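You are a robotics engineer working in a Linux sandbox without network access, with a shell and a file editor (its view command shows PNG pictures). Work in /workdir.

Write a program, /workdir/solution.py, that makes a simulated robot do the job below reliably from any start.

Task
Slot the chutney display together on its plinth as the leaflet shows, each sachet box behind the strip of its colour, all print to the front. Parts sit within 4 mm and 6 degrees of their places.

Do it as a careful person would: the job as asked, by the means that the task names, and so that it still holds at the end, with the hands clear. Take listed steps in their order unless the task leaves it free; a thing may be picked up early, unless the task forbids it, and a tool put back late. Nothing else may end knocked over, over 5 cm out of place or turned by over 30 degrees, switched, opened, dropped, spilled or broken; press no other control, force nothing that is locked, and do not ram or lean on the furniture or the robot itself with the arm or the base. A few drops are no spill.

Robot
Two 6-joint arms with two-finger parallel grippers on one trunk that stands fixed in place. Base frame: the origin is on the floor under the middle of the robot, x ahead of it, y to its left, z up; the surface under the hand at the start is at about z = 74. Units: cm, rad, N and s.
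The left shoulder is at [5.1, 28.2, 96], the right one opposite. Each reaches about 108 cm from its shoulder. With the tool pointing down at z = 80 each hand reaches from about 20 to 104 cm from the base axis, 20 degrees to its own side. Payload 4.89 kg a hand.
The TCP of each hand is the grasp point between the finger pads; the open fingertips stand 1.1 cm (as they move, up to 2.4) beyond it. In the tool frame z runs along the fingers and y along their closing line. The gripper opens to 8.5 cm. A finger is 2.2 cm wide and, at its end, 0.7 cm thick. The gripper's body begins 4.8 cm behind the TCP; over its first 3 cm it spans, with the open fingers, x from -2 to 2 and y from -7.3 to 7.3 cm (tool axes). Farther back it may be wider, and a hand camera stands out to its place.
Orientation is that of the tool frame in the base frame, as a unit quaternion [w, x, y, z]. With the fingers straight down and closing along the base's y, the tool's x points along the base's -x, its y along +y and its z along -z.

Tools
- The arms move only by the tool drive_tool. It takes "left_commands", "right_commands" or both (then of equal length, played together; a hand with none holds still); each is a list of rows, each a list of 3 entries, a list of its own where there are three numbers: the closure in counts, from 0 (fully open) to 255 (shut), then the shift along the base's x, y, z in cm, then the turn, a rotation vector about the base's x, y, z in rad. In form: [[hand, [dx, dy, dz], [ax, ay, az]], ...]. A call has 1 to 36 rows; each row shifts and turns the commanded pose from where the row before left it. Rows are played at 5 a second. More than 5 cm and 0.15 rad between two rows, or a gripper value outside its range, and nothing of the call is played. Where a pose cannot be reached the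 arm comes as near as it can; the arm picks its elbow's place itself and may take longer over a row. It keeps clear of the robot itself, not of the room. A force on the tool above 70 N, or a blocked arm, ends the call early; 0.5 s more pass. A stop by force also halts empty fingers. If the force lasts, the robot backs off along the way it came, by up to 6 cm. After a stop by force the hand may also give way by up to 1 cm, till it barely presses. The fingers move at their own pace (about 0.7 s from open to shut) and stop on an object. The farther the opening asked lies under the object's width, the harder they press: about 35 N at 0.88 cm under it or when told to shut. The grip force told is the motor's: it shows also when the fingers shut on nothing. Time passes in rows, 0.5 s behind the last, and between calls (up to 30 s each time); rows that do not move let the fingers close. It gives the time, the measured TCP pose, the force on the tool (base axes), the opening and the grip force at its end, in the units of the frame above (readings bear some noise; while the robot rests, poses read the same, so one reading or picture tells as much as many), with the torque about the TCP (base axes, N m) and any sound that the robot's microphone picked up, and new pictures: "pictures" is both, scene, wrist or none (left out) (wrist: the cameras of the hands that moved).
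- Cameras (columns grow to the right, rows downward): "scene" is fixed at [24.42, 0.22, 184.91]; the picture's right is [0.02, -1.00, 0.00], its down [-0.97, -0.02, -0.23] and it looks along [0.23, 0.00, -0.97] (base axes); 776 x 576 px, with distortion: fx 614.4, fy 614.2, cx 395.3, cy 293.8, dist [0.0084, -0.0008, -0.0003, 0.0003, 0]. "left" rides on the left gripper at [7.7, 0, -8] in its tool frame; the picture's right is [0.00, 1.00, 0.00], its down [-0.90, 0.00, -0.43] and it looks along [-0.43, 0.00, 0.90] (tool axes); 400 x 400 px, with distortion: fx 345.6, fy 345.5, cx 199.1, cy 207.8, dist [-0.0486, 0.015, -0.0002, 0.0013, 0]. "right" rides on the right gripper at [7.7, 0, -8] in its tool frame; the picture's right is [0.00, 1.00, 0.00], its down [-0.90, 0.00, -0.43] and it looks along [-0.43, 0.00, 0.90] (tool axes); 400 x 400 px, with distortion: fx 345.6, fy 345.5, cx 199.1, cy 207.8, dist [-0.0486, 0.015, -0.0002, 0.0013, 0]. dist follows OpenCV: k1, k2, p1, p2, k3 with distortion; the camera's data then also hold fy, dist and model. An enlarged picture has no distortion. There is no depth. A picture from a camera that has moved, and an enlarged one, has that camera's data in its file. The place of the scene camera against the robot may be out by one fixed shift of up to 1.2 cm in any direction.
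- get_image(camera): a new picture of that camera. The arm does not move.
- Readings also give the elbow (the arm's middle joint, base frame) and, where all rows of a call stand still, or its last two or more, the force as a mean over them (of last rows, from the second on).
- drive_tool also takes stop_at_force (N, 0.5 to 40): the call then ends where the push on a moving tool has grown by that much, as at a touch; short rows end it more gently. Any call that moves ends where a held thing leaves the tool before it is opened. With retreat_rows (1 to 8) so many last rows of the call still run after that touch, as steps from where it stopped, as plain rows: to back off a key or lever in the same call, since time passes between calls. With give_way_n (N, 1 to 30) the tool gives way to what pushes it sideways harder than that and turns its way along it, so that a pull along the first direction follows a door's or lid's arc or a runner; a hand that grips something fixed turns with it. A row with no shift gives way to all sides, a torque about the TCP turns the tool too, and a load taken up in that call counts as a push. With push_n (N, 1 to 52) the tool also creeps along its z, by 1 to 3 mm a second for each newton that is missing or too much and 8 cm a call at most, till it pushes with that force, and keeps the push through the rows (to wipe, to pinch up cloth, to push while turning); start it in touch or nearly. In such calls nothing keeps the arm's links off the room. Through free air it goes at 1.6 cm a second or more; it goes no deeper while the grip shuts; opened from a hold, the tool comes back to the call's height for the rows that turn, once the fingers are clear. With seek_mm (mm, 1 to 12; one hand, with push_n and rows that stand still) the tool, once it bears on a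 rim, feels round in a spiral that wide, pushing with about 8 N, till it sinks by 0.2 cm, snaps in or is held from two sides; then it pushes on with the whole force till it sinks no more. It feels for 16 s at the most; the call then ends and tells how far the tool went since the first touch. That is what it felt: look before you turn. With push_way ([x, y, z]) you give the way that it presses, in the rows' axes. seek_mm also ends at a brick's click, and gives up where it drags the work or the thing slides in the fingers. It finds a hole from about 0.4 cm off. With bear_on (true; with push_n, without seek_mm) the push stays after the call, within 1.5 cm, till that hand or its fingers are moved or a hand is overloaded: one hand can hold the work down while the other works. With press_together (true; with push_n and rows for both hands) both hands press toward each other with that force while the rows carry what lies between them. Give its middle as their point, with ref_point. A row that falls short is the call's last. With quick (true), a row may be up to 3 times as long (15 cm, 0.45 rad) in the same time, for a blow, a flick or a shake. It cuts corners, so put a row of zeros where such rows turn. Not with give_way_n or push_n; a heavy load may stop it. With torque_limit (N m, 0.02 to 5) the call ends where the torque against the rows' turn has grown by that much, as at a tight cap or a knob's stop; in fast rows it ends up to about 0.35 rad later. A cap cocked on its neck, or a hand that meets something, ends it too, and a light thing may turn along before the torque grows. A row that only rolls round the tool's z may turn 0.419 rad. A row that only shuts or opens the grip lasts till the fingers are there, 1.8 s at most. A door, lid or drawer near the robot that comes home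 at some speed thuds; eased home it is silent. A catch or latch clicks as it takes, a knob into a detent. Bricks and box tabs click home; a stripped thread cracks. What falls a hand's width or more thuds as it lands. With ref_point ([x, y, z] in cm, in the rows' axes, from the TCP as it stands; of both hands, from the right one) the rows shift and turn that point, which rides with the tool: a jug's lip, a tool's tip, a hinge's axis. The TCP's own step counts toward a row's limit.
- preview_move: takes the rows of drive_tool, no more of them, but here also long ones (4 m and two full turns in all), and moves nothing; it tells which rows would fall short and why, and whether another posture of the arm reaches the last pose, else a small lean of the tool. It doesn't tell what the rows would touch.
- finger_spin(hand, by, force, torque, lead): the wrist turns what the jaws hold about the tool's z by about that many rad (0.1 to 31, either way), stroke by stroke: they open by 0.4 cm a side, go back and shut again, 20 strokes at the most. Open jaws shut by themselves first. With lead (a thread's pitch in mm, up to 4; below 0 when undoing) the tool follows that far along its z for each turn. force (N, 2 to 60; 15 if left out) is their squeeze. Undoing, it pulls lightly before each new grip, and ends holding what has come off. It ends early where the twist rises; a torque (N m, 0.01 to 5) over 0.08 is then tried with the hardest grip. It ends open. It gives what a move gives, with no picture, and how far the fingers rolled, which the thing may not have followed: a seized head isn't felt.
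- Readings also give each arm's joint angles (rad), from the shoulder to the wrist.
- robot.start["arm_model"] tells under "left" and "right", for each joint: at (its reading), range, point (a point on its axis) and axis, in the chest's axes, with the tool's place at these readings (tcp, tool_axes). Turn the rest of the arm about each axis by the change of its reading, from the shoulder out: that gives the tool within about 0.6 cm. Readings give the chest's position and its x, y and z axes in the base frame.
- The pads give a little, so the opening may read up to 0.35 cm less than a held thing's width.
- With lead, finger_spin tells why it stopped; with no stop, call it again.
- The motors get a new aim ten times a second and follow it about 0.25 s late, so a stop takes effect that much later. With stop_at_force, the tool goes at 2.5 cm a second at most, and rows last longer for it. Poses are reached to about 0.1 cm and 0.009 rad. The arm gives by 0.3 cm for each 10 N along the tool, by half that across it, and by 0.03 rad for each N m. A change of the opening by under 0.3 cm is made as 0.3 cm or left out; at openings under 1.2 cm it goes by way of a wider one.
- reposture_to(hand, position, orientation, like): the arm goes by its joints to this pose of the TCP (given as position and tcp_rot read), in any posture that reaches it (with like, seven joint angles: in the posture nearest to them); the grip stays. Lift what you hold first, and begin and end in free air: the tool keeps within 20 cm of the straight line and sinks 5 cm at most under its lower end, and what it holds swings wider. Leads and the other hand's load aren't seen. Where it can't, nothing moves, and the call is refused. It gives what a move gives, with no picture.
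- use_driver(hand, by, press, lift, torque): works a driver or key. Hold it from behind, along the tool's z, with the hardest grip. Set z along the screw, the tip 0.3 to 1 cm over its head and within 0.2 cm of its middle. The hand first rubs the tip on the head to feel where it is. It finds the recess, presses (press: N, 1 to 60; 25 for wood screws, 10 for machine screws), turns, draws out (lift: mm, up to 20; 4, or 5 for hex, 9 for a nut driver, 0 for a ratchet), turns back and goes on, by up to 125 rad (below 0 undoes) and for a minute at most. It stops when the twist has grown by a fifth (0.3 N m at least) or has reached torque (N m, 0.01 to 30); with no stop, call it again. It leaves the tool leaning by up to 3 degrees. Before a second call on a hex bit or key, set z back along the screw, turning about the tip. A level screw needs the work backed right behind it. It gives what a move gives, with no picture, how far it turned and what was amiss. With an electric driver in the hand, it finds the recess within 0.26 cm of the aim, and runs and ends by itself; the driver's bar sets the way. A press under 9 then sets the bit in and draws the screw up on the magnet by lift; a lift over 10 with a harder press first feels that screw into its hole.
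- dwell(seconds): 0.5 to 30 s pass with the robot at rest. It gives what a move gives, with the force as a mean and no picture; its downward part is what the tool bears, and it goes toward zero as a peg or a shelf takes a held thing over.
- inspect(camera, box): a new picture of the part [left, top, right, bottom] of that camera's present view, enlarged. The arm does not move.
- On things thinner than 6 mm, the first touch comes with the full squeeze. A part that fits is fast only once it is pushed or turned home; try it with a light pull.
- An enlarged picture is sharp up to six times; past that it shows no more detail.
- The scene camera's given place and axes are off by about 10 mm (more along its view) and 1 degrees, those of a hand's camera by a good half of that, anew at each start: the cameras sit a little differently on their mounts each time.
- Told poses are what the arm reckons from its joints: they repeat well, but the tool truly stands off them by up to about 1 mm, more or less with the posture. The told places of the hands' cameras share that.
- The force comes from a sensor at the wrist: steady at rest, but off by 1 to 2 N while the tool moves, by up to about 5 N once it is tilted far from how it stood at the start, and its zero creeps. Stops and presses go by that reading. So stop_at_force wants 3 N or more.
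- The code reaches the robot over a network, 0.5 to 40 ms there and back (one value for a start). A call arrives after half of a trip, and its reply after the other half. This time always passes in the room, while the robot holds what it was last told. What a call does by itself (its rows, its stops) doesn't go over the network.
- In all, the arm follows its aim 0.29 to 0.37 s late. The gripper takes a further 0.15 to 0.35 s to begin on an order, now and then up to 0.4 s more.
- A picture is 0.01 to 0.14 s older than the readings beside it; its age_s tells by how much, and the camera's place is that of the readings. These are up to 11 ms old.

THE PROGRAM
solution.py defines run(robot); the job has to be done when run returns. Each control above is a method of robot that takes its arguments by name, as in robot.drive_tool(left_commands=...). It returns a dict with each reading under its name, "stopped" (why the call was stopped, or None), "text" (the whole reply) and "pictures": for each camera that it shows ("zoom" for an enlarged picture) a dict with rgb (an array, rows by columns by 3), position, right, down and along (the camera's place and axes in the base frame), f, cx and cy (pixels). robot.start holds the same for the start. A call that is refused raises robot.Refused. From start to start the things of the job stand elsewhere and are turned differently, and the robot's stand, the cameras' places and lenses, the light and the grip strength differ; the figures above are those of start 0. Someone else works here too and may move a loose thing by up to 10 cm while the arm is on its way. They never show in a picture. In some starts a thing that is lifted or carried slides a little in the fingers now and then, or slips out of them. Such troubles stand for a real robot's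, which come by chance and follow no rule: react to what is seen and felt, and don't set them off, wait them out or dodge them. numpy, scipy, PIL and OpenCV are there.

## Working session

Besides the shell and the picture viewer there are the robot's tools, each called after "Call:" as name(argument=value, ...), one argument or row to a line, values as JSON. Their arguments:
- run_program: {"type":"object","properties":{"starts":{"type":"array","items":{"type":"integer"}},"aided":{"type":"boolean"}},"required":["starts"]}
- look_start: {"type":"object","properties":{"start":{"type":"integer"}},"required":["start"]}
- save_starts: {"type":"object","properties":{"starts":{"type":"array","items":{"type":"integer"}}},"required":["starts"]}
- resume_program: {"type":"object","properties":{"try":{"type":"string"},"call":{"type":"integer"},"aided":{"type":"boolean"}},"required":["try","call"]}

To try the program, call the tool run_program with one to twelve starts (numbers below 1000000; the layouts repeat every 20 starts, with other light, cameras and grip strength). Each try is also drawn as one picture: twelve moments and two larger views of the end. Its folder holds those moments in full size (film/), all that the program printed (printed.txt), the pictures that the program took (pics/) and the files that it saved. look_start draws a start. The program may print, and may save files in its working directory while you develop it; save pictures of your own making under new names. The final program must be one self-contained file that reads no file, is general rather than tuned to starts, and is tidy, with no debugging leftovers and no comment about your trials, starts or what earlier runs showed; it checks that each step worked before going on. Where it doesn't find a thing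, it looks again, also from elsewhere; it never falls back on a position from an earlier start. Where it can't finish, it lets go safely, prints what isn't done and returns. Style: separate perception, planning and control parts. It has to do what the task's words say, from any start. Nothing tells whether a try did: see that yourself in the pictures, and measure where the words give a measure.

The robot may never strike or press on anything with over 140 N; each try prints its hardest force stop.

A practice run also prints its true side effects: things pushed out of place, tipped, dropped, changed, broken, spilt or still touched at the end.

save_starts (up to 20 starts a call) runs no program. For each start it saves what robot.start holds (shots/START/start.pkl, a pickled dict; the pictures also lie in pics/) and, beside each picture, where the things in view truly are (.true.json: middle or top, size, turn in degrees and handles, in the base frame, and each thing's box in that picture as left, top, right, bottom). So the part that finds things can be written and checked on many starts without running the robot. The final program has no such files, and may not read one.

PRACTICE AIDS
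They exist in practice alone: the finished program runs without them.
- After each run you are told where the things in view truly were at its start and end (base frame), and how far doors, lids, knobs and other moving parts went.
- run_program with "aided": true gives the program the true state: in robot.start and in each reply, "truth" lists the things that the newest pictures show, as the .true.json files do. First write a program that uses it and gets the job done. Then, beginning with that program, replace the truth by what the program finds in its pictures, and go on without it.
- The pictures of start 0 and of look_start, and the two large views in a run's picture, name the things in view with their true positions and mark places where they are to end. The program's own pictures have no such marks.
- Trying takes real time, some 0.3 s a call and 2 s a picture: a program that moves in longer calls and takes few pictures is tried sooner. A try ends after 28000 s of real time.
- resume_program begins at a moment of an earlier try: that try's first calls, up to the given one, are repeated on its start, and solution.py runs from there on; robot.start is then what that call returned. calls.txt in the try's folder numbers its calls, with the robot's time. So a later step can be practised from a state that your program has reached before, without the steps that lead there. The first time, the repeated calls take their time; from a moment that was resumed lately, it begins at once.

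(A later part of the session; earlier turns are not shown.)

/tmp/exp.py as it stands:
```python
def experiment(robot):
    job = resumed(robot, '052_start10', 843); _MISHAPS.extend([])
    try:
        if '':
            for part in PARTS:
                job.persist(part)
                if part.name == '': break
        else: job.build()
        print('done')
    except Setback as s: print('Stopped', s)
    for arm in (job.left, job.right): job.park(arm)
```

```bash
cd /workdir; awk '/checkpoint .* orange box/{p=1} /checkpoint .* green box/{p=0} p' runs/056_start11/log.txt | grep -v -E "preview|silhou|support" | cut -c1-200 | head -50; sed -n '/^def print_share/,/^def confirmed/p' src/30_perception.py; sed -n '/^def box_shape/,/^def stand_shape/p' src/20_kit.py; grep -n -A8 "^def sits" src/*.py
```

```text
  833    checkpoint 527 orange box
  841    dump 63 refit
  841 inspect orange [ 70.39 -16.96  76.76] yaw 88.2 tilt 0.1 True 2 2
  841    print (0.2714285714285714, np.False_)
  848    dump 64 refit
  848 grasp orange [ 70.27 -16.99  76.81] yaw -91.8 tilt 0.1 opening 3.9 width 2.8 [0.  0.  3.9] True 1 [88.25  0.11  0.08]
  854 gripped 2.64 5.7 [-0.1  0.9  1.4]
  856 lifted True [ 0.7 -0.1 -1.8] 2.64
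  856 carry orange box [22 22 21 21 21 21 21 21 21 19 17 17 17]
  862 MISHAP ('orange box', 'carry', 14, 0) [ 63.43  -2.14 101.33]
  862 SETBACK orange box it slipped out of the fingers
  862    at [('left', array([ 43.67,  24.45, 106.48]), 8.52), ('right', array([ 63.43,  -2.14, 101.33]), 3.72)]
  862    checkpoint 546 setback
  867    checkpoint 548 orange box
  890       guess 0.93/457 cover 0.96 print 0.6 turned 1.5 [ 68.81 -16.48  75.7 ] False
  890       guess 0.89/425 cover 0.97 print 0.6 turned 1.6 [ 68.84 -16.49  75.71] True
  890       guess 0.93/457 cover 0.45 print -0.6 turned 3.1 [ 68.81 -16.48  75.7 ] False
  890       guess 0.89/425 cover 0.45 print -0.6 turned 3.1 [ 68.84 -16.49  75.71] True
  890       guess 0.93/465 cover 0.96 print 0.6 turned 3.1 [ 68.81 -16.48  75.7 ] False
  890       guess 0.90/430 cover 0.97 print 0.6 turned 3.1 [ 68.84 -16.49  75.71] True
  890       guess 0.93/465 cover 0.45 print -0.6 turned 1.6 [ 68.81 -16.48  75.7 ] False
  890       guess 0.90/430 cover 0.46 print -0.6 turned 1.6 [ 68.84 -16.49  75.71] True
  890       guess 0.29/-242 cover 0.42 print -0.5 turned 0.3 [ 68.18 -16.09  76.28] False
  890       guess 0.24/-300 cover 0.49 print -1.0 turned 0.0 [ 67.91 -16.29  76.33] True
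  890       guess 0.29/-242 cover 0.49 print 0.5 turned 3.1 [ 68.18 -16.09  76.28] False
  890       guess 0.24/-300 cover 0.60 print 1.0 turned 3.1 [ 67.91 -16.29  76.33] True
  890       guess 0.30/-231 cover 0.44 print 0.0 turned 2.9 [ 68.14 -16.07  76.23] False
  890       guess 0.25/-291 cover 0.49 print -0.3 turned 3.1 [ 67.91 -16.29  76.33] True
  890       guess 0.30/-231 cover 0.49 print 0.0 turned 3.0 [ 68.14 -16.07  76.23] False
  890       guess 0.25/-291 cover 0.60 print 0.3 turned 3.1 [ 67.91 -16.29  76.33] True
  890 LOCATED orange box orange [ 68.84 -16.49  75.71] yaw -91.4 tilt 89.7 ERR rel [0.05 0.09 0.21] yaw -0.0 tilt 94 plinth [-0.05  0.06 -0.1 ]
  913       guess 0.86/483 cover 0.94 print 1.0 turned 3.1 [ 68.82 -16.5   75.69] False
  913       guess 0.85/472 cover 0.93 print 1.0 turned 3.1 [ 68.86 -16.49  75.67] True
  913       guess 0.86/483 cover 0.41 print -1.0 turned 3.1 [ 68.82 -16.5   75.69] False
  913       guess 0.85/472 cover 0.41 print -1.0 turned 3.1 [ 68.86 -16.49  75.67] True
  913       guess 0.87/495 cover 0.94 print 1.0 turned 0.0 [ 68.82 -16.5   75.69] False
  913       guess 0.85/478 cover 0.93 print 1.0 turned 0.0 [ 68.86 -16.5   75.67] True
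  913       guess 0.87/495 cover 0.43 print -1.0 turned 3.1 [ 68.82 -16.5   75.69] False
  913       guess 0.85/478 cover 0.42 print -1.0 turned 3.1 [ 68.86 -16.5   75.67] True
  913 LOCATED orange box orange [ 68.86 -16.5   75.67] yaw -91.5 tilt 89.7 ERR rel [0.06 0.1  0.17] yaw -0.1 tilt 94 plinth [-0.05  0.06 -0.1 ]
  913    dump 65 relocate
  936    dump 66 rescue
  936 grasp orange [ 68.81 -16.51  75.6 ] yaw -91.5 tilt 89.7 opening 7.0 width 5.6 [ 5.   -0.25  2.8 ] False 1 [88.53 -0.04  0.29]
  943 gripped 5.24 11.1 [-0.9 -0.3  1.6]
  945 lifted True [ 0.   0.5 -2. ] 5.2
  946 handover [-2.2  0.   3.9] [ 47.4   -2.58 101.  ] [ -0. -45.  -0.] [ 0. 45. -0.]
  946 carry orange box [22 22 22 22 21 21 21 21 21 21 21 21 21 21 21 21 21 26]
  959    hypotheses [0.35 0.79 0.78 0.79 0.78 0.78]
  959    dump 67 handover
  959    slide [-0.34 -0.01  0.13 |  0.22  6.80  0.24] seen [ 0.11  0.00 -0.21 |  0.16  0.48  0.00] 0.97/56 ERR rel [ 0.04 -0.01 -0.12] yaw 0.3 tilt 135 plinth [-0.05  0.06 -0.1 ]
def print_share(view, body, scene):
    """The share of print on the long face that the view sees, and whether that is the face towards -y.

    None where the view shows too little of either face.
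    """
    x0, x1, z0, z1 = body.shape.print_area
    eye = apply(inverse(body.pose), view.eye) - (0, 0, (z0 + z1) / 2)
    front = eye[1] < 0
    face = body.shape.prisms[0]
    x, z = np.meshgrid(np.linspace(x0, x1, 90), np.linspace(z0, z1, 14))
    y = face.lower[1] if front else face.upper[1]
    points = apply(body.pose, np.column_stack([x.ravel(), np.full(x.size, y), z.ravel()]))
    seen = view.sees(points, scene)
    if abs(eye[1]) < 0.22 * np.linalg.norm(eye) or seen.mean() < 0.4:
        return None
    colours = np.log(np.maximum(sample(view.image, view.project(points[seen])[None])[0], 0) + 10)
    chroma = colours - colours.mean(1, keepdims=True)
    plain = np.median(chroma, axis=0)
    odd = np.linalg.norm(chroma - plain, axis=1) > 0.05 + 0.3 * np.linalg.norm(plain)
    return float(odd.mean()), front


def lies_loose(shape):
    """How far a first guess at the pose of a part that stands somewhere may be out."""
    lean = 0.002 if shape in (TREAD, BOX) else 0.04 if shape is FLAG else 0.02
    return [1.0, 1.0, 0.08, lean, 0.02 if shape is FLAG else 0.002, 0.1]


def confirmed(views, matches, body, scene):
def box_shape(depth, height):
    foot, top = 2.8 - height / 2, 2.8 + height / 2
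    carton = block((-7.5, 7.5), (-depth / 2, depth / 2), (foot, top))
    return Shape([carton], paint=lambda x, y, z: z > top - 0.1, print_area=(-6.5, 6.5, 2.5, 5.0),
                 coat=lambda x, y, z: (np.abs(x) < 7.45) & ((y > 0.05 - depth / 2) | (z < 1.7)))


def plinth_shape():
    marks = throats([(x, 0, SLOT, 19.9) for x in RIB_PLACES] + [(*FLAG_HOLE, 0.9, 0.9)], PLINTH_TOP)
    return Shape([block((-13.5, 13.5), (-10.8, 10.8), (0, PLINTH_TOP))], 0.7, marks,
                 paint=lambda x, y, z: z > 2, anchor=(2, 0, PLINTH_TOP))


def stand_shape():
src/30_perception.py:554:def sits(body, place):
src/30_perception.py-555-    """Whether the body is at the place, well within what the job allows.
src/30_perception.py-556-
src/30_perception.py-557-    The flag goes by its foot. A squeezed box shows its height less well than the rest.
src/30_perception.py-558-    """
src/30_perception.py-559-    shape, T = body.shape, inverse(place) @ body.pose
src/30_perception.py-560-    height = 0.6 if shape is SQUEEZED_BOX else 0.28
src/30_perception.py-561-    foot = shape.points[shape.points[:, 2] < 0.01]
src/30_perception.py-562-    middle = foot.mean(0) if shape is FLAG else shape.centre
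```

```bash
cd /workdir && ls runs | tail -12 && wc -l src/*.py && cat build.sh && cat dev/lg.sh dev/sm.sh dev/rs.sh
```

```text
052_start17
052_start2
052_start6
053_start0
054_start6
055_start10
056_start1
056_start11
056_start16
056_start17
056_start3
056_start8
    20 src/00_head.py
   208 src/10_geometry.py
   160 src/20_kit.py
   564 src/30_perception.py
   198 src/35_fallen.py
   208 src/40_planning.py
   316 src/45_grasps.py
   183 src/50_control.py
   829 src/60_job.py
  2686 total
#!/bin/bash
# build.sh dev  -> solution.py with logging;  build.sh final -> clean solution.py;  always dev/sol.py (clean)
cd /workdir; cat src/[0-9]*.py | grep -v '#DEV$' > dev/sol.py
if [ "$1" = dev ]; then cat src/[0-9]*.py dev/snap.py dev/tail.py $2 > solution.py; fi
if [ "$1" = final ]; then cp dev/sol.py solution.py; fi
python3 -m py_compile dev/sol.py solution.py
#!/bin/bash
# lg.sh run [from_time] [to_time]: compact log
grep -v "dump\|   tilt\|search\|checkpoint" /workdir/runs/$1/log.txt | awk -v a=${2:-0} -v b=${3:-99999} '$1>=a && $1<=b' | sed "s/['\"]//g; s/  */ /g" | cut -c1-${W:-200}
#!/bin/bash
# sm.sh run: only the notable lines
for r in "$@"; do for d in /workdir/runs/$r*; do echo "== $(basename $d): placed $(grep -c PLACED $d/log.txt), end $(tail -1 $d/log.txt | cut -c1-5)"; grep "stopped\|SETB\|hypoth\|NOTE" $d/log.txt | sed "s/['\"]//g; s/  */ /g; s/stopped in row//; s/the force on the tool//" | cut -c1-${W:-130} | head -${N:-14}; done; done
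#!/bin/bash
# rs.sh RUN N "mishaps" [last part name]
cat > /tmp/exp.py <<X
def experiment(robot):
    job = resumed(robot, '$1', $2); _MISHAPS.extend([$3])
    try:
        if '$4':
            for part in PARTS:
                job.persist(part)
                if part.name == '$4': break
        else: job.build()
        print('done')
    except Setback as s: print('Stopped', s)
    for arm in (job.left, job.right): job.park(arm)
X
/workdir/build.sh dev /tmp/exp.py
```

```bash
cd /workdir && cat src/00_head.py src/10_geometry.py src/20_kit.py
```

```text
"""Slots the chutney display together on its plinth.

The file has these parts:
  geometry    rigid transforms and extruded solids
  kit         the shapes of the parts, and their places as the leaflet shows them
  perception  finding parts in the hand cameras' pictures and fitting their edges
  planning    grasps, viewpoints and routes
  control     the two arms
  job         the leaflet's steps, each of them checked

Lengths are in cm, angles in rad and forces in N. A pose is a 4 x 4 matrix.
"""
import contextlib
import functools
import itertools
from dataclasses import dataclass, replace

import cv2
import numpy as np
from scipy.spatial.transform import Rotation


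# ======================================================================================
# Geometry
# ======================================================================================

UP = np.array([0.0, 0.0, 1.0])


def unit(vector):
    return np.asarray(vector, float) / np.linalg.norm(vector)


def wrap(angle):
    return (angle + np.pi) % (2 * np.pi) - np.pi


def pose(position=(0, 0, 0), turn=(0, 0, 0)):
    """The pose with this position and this rotation vector."""
    T = np.eye(4)
    T[:3, :3] = Rotation.from_rotvec(turn).as_matrix()
    T[:3, 3] = position
    return T


def pose_from_axes(position, x, y, z):
    T = np.eye(4)
    T[:3] = np.column_stack([x, y, z, position])
    return T


def upright(x, y, z, yaw=0.0):
    return pose((x, y, z), (0, 0, yaw))


def inverse(T):
    inv = np.eye(4)
    inv[:3, :3] = T[:3, :3].T
    inv[:3, 3] = -T[:3, :3].T @ T[:3, 3]
    return inv


def apply(T, points):
    return np.asarray(points, float) @ T[:3, :3].T + T[:3, 3]


def turn_of(T):
    return Rotation.from_matrix(T[:3, :3]).as_rotvec()


def yaw_of(T):
    return np.arctan2(T[1, 0], T[0, 0])


def lean_of(T):
    return np.arccos(np.clip(T[2, 2], -1, 1))


def shifted(T, shift):
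    """The pose moved along the base's axes."""
    return pose(shift) @ T


def raised(T, height):
    return shifted(T, height * UP)


def difference(A, B):
    """Shift and turn that lead from pose A to pose B, in A's axes."""
    D = inverse(A) @ B
    return np.r_[D[:3, 3], turn_of(D)]


def rectangle(a0, a1, b0, b1):
    return [(a0, b0), (a1, b0), (a1, b1), (a0, b1)]


class Prism:
    """A flat outline, extruded along one axis from low to high.

    The outline's two coordinates are the other two axes, in their order.
    """

    CELL = 0.04
    SKIN = 0.2  # what is this near to a point does not hide it

    def __init__(self, outline, axis, low, high):
        self.axis, self.low, self.high = axis, low, high
        self.plane = [k for k in range(3) if k != axis]
        ring = np.array(outline, float)
        self.ring = ring if cv2.contourArea(ring.astype(np.float32), oriented=True) > 0 else ring[::-1]
        self.origin = ring.min(0)
        self.lower = self._lift(self.origin, low)
        self.upper = self._lift(ring.max(0), high)
        cells = np.round((ring - self.origin) / self.CELL).astype(np.int32)
        mask = np.zeros(cells.max(0)[::-1] + 1, np.uint8)
        cv2.fillPoly(mask, [cells], 1)
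        self.mask = cv2.erode(mask, np.ones((5, 5), np.uint8), borderValue=0).astype(bool)

    def _lift(self, flat, level):
        point = np.zeros(3)
        point[self.plane] = flat
        point[self.axis] = level
        return point

    def edges(self):
        """Yields each edge's two ends and the outward normals of the faces that meet there."""
        cap = self._lift((0, 0), 1)
        sides = np.roll(self.ring, -1, axis=0) - self.ring
        normals = [self._lift(unit((b, -a)), 0) for a, b in sides]
        for k, (corner, side) in enumerate(zip(self.ring, sides)):
            for level, normal in ((self.low, -cap), (self.high, cap)):
                yield self._lift(corner, level), self._lift(corner + side, level), normal, normals[k]
            yield self._lift(corner, self.low), self._lift(corner, self.high), normals[k - 1], normals[k]

    def patches(self, spacing):
        """Yields patches that tile the surface: the middle of each, and its outward normal times its area."""
        counts = np.ceil((self.upper - self.lower) / spacing)
        cell = (self.upper - self.lower) / counts
        *across, levels = (self.lower[k] + (np.arange(counts[k]) + 0.5) * cell[k] for k in self.plane + [self.axis])
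        for flat in itertools.product(*across):
            if cv2.pointPolygonTest(self.ring.astype(np.float32), flat, False) > 0:
                for level, sign in ((self.low, -1), (self.high, 1)):
                    yield self._lift(flat, level), self._lift((0, 0), sign * cell[self.plane].prod())
        for corner, side in zip(self.ring, np.roll(self.ring, -1, axis=0) - self.ring):
            count = int(np.ceil(np.linalg.norm(side) / spacing))
            area = self._lift((side[1], -side[0]), 0) * cell[self.axis] / count
            for k, level in itertools.product(range(count), levels):
                yield self._lift(corner + side * (k + 0.5) / count, level), area

    def hides(self, points, eye):
        """For each point, whether the solid lies between it and the eye."""
        rays = eye - points
        rays[np.abs(rays) < 1e-9] = 1e-9
        t0 = (self.lower + self.CELL - points) / rays
        t1 = (self.upper - self.CELL - points) / rays
        enter = np.maximum(np.minimum(t0, t1).max(1), self.SKIN / np.linalg.norm(rays, axis=1))
        leave = np.minimum(np.maximum(t0, t1).min(1), 1)
        hidden = leave > enter
        if hidden.any():
            t = enter[hidden, None] + (leave - enter)[hidden, None] * np.linspace(0, 1, 24)
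            along = points[hidden, None] + t[..., None] * rays[hidden, None]
            cells = np.round((along[..., self.plane] - self.origin) / self.CELL).astype(int)
            hidden[hidden] = self.mask[cells[..., 1], cells[..., 0]].any(1)
        return hidden

    def distance(self, points):
        """How far each point lies outside the solid; 0 for points within it."""
        flat, ring = points[:, self.plane], self.ring
        sides = np.roll(ring, -1, axis=0) - ring
        offsets = flat[:, None] - ring
        share = np.clip((offsets * sides).sum(2) / (sides ** 2).sum(1), 0, 1)
        across = np.linalg.norm(offsets - share[..., None] * sides, axis=2).min(1)
        cells = np.clip(np.round((flat - self.origin) / self.CELL).astype(int), 0, np.array(self.mask.shape[::-1]) - 1)
        across[self.mask[cells[:, 1], cells[:, 0]]] = 0
        level = points[:, self.axis]
        return np.hypot(across, np.maximum(0, np.maximum(self.low - level, level - self.high)))


class Shape:
    """Prisms, with points strung along their edges.

    marks are further edges on their faces. paint tells, from x, y and z, where the part surely shows
    its colour, whichever way its print faces; the anchor is such a point near the top. coat tells where
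    it does once that way is known. print_area is the printed rectangle (x and z ranges) of the face towards -y.
    """

    def __init__(self, prisms, spacing=0.5, marks=(), paint=lambda x, y, z: z > -1, coat=None, anchor=None,
                 print_area=None):
        self.prisms, self.paint, self.coat, self.print_area = prisms, paint, coat, print_area
        self.lower = np.min([prism.lower for prism in prisms], axis=0)
        self.upper = np.max([prism.upper for prism in prisms], axis=0)
        self.centre = (self.lower + self.upper) / 2
        self.radius = np.linalg.norm(self.upper - self.centre)
        self.thickness = min((prism.upper - prism.lower).min() for prism in prisms)
        self.corners = np.array(list(itertools.product(*zip(self.lower, self.upper))))
        self.anchor = np.array(anchor or (*self.centre[:2], self.upper[2]), float)
        rows = []
        for a, b, first, second in itertools.chain(marks, *(prism.edges() for prism in prisms)):
            length = np.linalg.norm(b - a)
            if length > 0.3:
                count = max(1, round(length / spacing))
                for k in range(count):
                    rows.append((a + (b - a) * (k + 0.5) / count, (b - a) / length, first, second))
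        self.points, self.tangents, *normals = np.array(rows).transpose(1, 0, 2)
        self.painted = paint(*self.points.T)
        self.normals = np.array(normals)
        self.rims = self.points - 0.15 * self.normals[::-1]  # by each point, one on either face

    def hides(self, points, eye):
        return np.any([prism.hides(points, eye) for prism in self.prisms], axis=0)

    def distance(self, points):
        return np.min([prism.distance(points) for prism in self.prisms], axis=0)


def block(x, y, z):
    """A cuboid, given by its ranges along the three axes."""
    return Prism(rectangle(*x, *y), 2, *z)


def gap(first, at, second, other_at):
    """The least distance between two shapes at these poses."""
    T = inverse(other_at) @ at
    apart = np.linalg.norm(apply(T, first.centre) - second.centre) - first.radius - second.radius
    if apart > 3:
        return apart
    return min(second.distance(apply(T, first.points)).min(), first.distance(apply(inverse(T), second.points)).min())


# ======================================================================================
# The kit
# ======================================================================================
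# A part's frame has its origin in the middle of its foot, x along its length and z up.
# Print faces -y. So in the plinth's frame x runs to the onlooker's right and y to the back.

BOARD = 0.5                      # thickness of ribs, treads, strips and header
SLOT, CHAMFER = 0.6, 0.12        # of the grooves, notches and holes that take them
PLINTH_TOP = 2.5
GROOVE_FLOOR = 0.5
RIB_PLACES = (-7.5, 0.0, 7.5)    # along the plinth's x
STEP_FRONTS = (-9.9, -3.9, 2.1)  # along a rib
STEP_HEIGHTS = (5.9, 10.4, 14.9)
NOTCH_BEHIND, NOTCH_DEPTH = 0.9, 1.5
TAB_BEHIND = 3.6
POST_MIDDLE, POST_TOP, POST_NOTCH_DEPTH = 9.0, 18.9, 2.0
STRIP_SLOT, HEADER_SLOT = 2.1, 2.0
FLAG_HOLE = (12.0, -6.0)
STAND_PITCH = 5.0                # between the slots of the stand in which the boards come
STAND_SLOTS = STAND_PITCH * np.arange(-3, 4)
STAND_TOP = 2.0


def notch(middle, level, depth):
    """A stretch of outline with a notch whose mouth is chamfered; depth is signed."""
    left, right, inner = middle - SLOT / 2, middle + SLOT / 2, level + np.sign(depth) * CHAMFER
    return [(left - CHAMFER, level), (left, inner), (left, level + depth),
            (right, level + depth), (right, inner), (right + CHAMFER, level)]


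def rib_shape():
    outline = [(9.9, 0), (-9.9, 0)]
    for front, height in zip(STEP_FRONTS, STEP_HEIGHTS):
        tab = front + TAB_BEHIND
        outline += [(front, height)] + notch(front + NOTCH_BEHIND, height, -NOTCH_DEPTH)
        outline += [(tab - 0.9, height), (tab - 0.9, height + 0.35), (tab - 0.75, height + 0.5),
                    (tab + 0.75, height + 0.5), (tab + 0.9, height + 0.35), (tab + 0.9, height),
                    (front + 6, height)]
    outline += [(8.1, POST_TOP)] + notch(POST_MIDDLE, POST_TOP, -POST_NOTCH_DEPTH) + [(9.9, POST_TOP)]
    return Shape([Prism(outline, 1, -BOARD / 2, BOARD / 2)], anchor=(4.2, 0, 14.6))


def slotted_shape(height, slot, print_from, corner=0.0):
    outline = [(-10.5, 0)] + [p for x in RIB_PLACES for p in notch(x, 0, slot)] + [(10.5, 0)]
    if corner:
        outline += [(10.5, height - corner), (10.5 - corner, height),
                    (corner - 10.5, height), (-10.5, height - corner)]
    else:
        outline += [(10.5, height), (-10.5, height)]
    return Shape([Prism(outline, 1, -BOARD / 2, BOARD / 2)], print_area=(-8.5, 8.5, print_from, height - 0.7))


def throats(holes, top):
    """The edges that show of chamfered holes in a level face. Each hole is (x, y, width, length)."""
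    rings = [rectangle(x - width / 2, x + width / 2, y - length / 2, y + length / 2) for x, y, width, length in holes]
    return [(np.r_[ring[k - 1], top - CHAMFER], np.r_[ring[k], top - CHAMFER], UP, UP)
            for ring in rings for k in range(4)]


def tread_shape():
    marks = throats([(x, 0, SLOT, 1.9) for x in RIB_PLACES], BOARD)
    return Shape([block((-10, 10), (-2.3, 2.3), (0, BOARD))], marks=marks, anchor=(1.5, 0, BOARD))


def box_shape(depth, height):
    foot, top = 2.8 - height / 2, 2.8 + height / 2
    carton = block((-7.5, 7.5), (-depth / 2, depth / 2), (foot, top))
    return Shape([carton], paint=lambda x, y, z: z > top - 0.1, print_area=(-6.5, 6.5, 2.5, 5.0),
                 coat=lambda x, y, z: (np.abs(x) < 7.45) & ((y > 0.05 - depth / 2) | (z < 1.7)))


def plinth_shape():
    marks = throats([(x, 0, SLOT, 19.9) for x in RIB_PLACES] + [(*FLAG_HOLE, 0.9, 0.9)], PLINTH_TOP)
    return Shape([block((-13.5, 13.5), (-10.8, 10.8), (0, PLINTH_TOP))], 0.7, marks,
                 paint=lambda x, y, z: z > 2, anchor=(2, 0, PLINTH_TOP))


def stand_shape():
    marks = throats([(0, y, 21.2, SLOT) for y in STAND_SLOTS], STAND_TOP)
    return Shape([block((-11.5, 11.5), (-16.5, 16.5), (0, STAND_TOP))], 0.7, marks)


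def flag_shape():
    angles = np.arange(24) * np.pi / 12
    radii = np.where(np.arange(24) % 2, 2.7, 3.4)
    star = np.column_stack([radii * np.sin(angles), 18.0 + radii * np.cos(angles)])
    return Shape([Prism(star, 1, -0.7, -0.4), block((-0.4, 0.4), (-0.4, 0.4), (0, 18.4))],
                 paint=lambda x, y, z: y < -0.41, coat=lambda x, y, z: (y < -0.41) | (np.abs(x) > 0.6),
                 anchor=(0, -0.55, 20.2), print_area=(-1.8, 1.8, 17.0, 19.0))


PLINTH = plinth_shape()
RIB = rib_shape()
TREAD = tread_shape()
STRIP = slotted_shape(6.0, STRIP_SLOT, print_from=3.0)
HEADER = slotted_shape(13.0, HEADER_SLOT, print_from=7.0, corner=1.5)
BOX = box_shape(2.8, 5.6)
SQUEEZED_BOX, FLATTENED_BOX = box_shape(2.66, 5.6), box_shape(2.8, 5.06)  # the carton gives in the grip
FLAG = flag_shape()
STAND = stand_shape()


@dataclass(frozen=True, eq=False)
class Kind:
    """What is common to parts of one shape, and how they are handled."""
    shape: Shape
    rest: float       # height of its foot over the table where it is stored
    sunk: float       # how much of it a holder or its own shadow hides there
    grip: tuple       # where the fingertips go; a negative x is mirrored to the side away from the camera
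    width: float      # between the pads
    squeeze: float    # how far under that width the fingers are sent
    slack: float      # and how far over it to let go
    entry: float      # how high over its place it may first touch the display
    push: float       # the force at which setting it down is stopped

    def squeeze_across(self, width):
        """The squeeze for a grip of any width. A carton gives the more, the wider the grip."""
        return self.squeeze + (0.16 * (width - self.width) if self.shape is BOX else 0)


RIBS = Kind(RIB, 0.6, 1.5, (3.3, 0, 11.6), BOARD, BOARD, 0.9, 2.0, 12)
TREADS = Kind(TREAD, 1.4, 0.0, (-2.2, 0, -0.4), 4.6, 0.45, 0.9, 0.6, 9)
STRIPS = Kind(STRIP, 0.6, 1.5, (0, 0, 4.55), BOARD, BOARD, 0.9, 3.6, 10)
BOXES = Kind(BOX, 0.0, 0.1, (0, 0, 3.9), 2.8, 0.35, 0.4, 2.3, 5)
HEADERS = Kind(HEADER, 0.6, 1.5, (0, 0, 9.7), BOARD, BOARD, 0.9, 4.0, 10)
FLAGS = Kind(FLAG, 0.55, 2.5, (0, -0.15, 15.8), 1.1, 0.9, 2.2, 2.0, 8)
BOARDS = (RIBS, STRIPS, HEADERS)  # they come upright in the stand


@dataclass(frozen=True, eq=False)
class Part:
    name: str
    kind: Kind
    colour: str
    place: np.ndarray  # in the plinth's frame

    def looks_like(self, body):
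        return body.shape is self.kind.shape and body.colour == self.colour


def leaflet_steps():
    """The parts in the leaflet's order."""
    tiers = [(name, colour, front, GROOVE_FLOOR + height) for name, colour, front, height
             in zip(("lowest", "middle", "top"), ("orange", "green", "purple"), STEP_FRONTS, STEP_HEIGHTS)]
    parts = [Part(f"{name} rib", RIBS, "gold", upright(x, 0, GROOVE_FLOOR, np.pi / 2))
             for name, x in zip(("left", "middle", "right"), RIB_PLACES)]
    parts += [Part(f"{name} tread", TREADS, "cream", upright(0, y + TAB_BEHIND, z)) for name, _, y, z in tiers]
    parts += [Part(f"{colour} strip", STRIPS, colour, upright(0, y + NOTCH_BEHIND, z - NOTCH_DEPTH - STRIP_SLOT))
              for _, colour, y, z in tiers]
    parts += [Part(f"{colour} box", BOXES, colour, upright(0, y + TAB_BEHIND, z + BOARD)) for _, colour, y, z in tiers]
    header_foot = GROOVE_FLOOR + POST_TOP - POST_NOTCH_DEPTH - HEADER_SLOT
    parts.append(Part("header", HEADERS, "red", upright(0, POST_MIDDLE, header_foot)))
    parts.append(Part("flag", FLAGS, "yellow", upright(*FLAG_HOLE, GROOVE_FLOOR)))
    return parts


PARTS = leaflet_steps()
HALF_TURN = upright(0, 0, 0, np.pi)
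```

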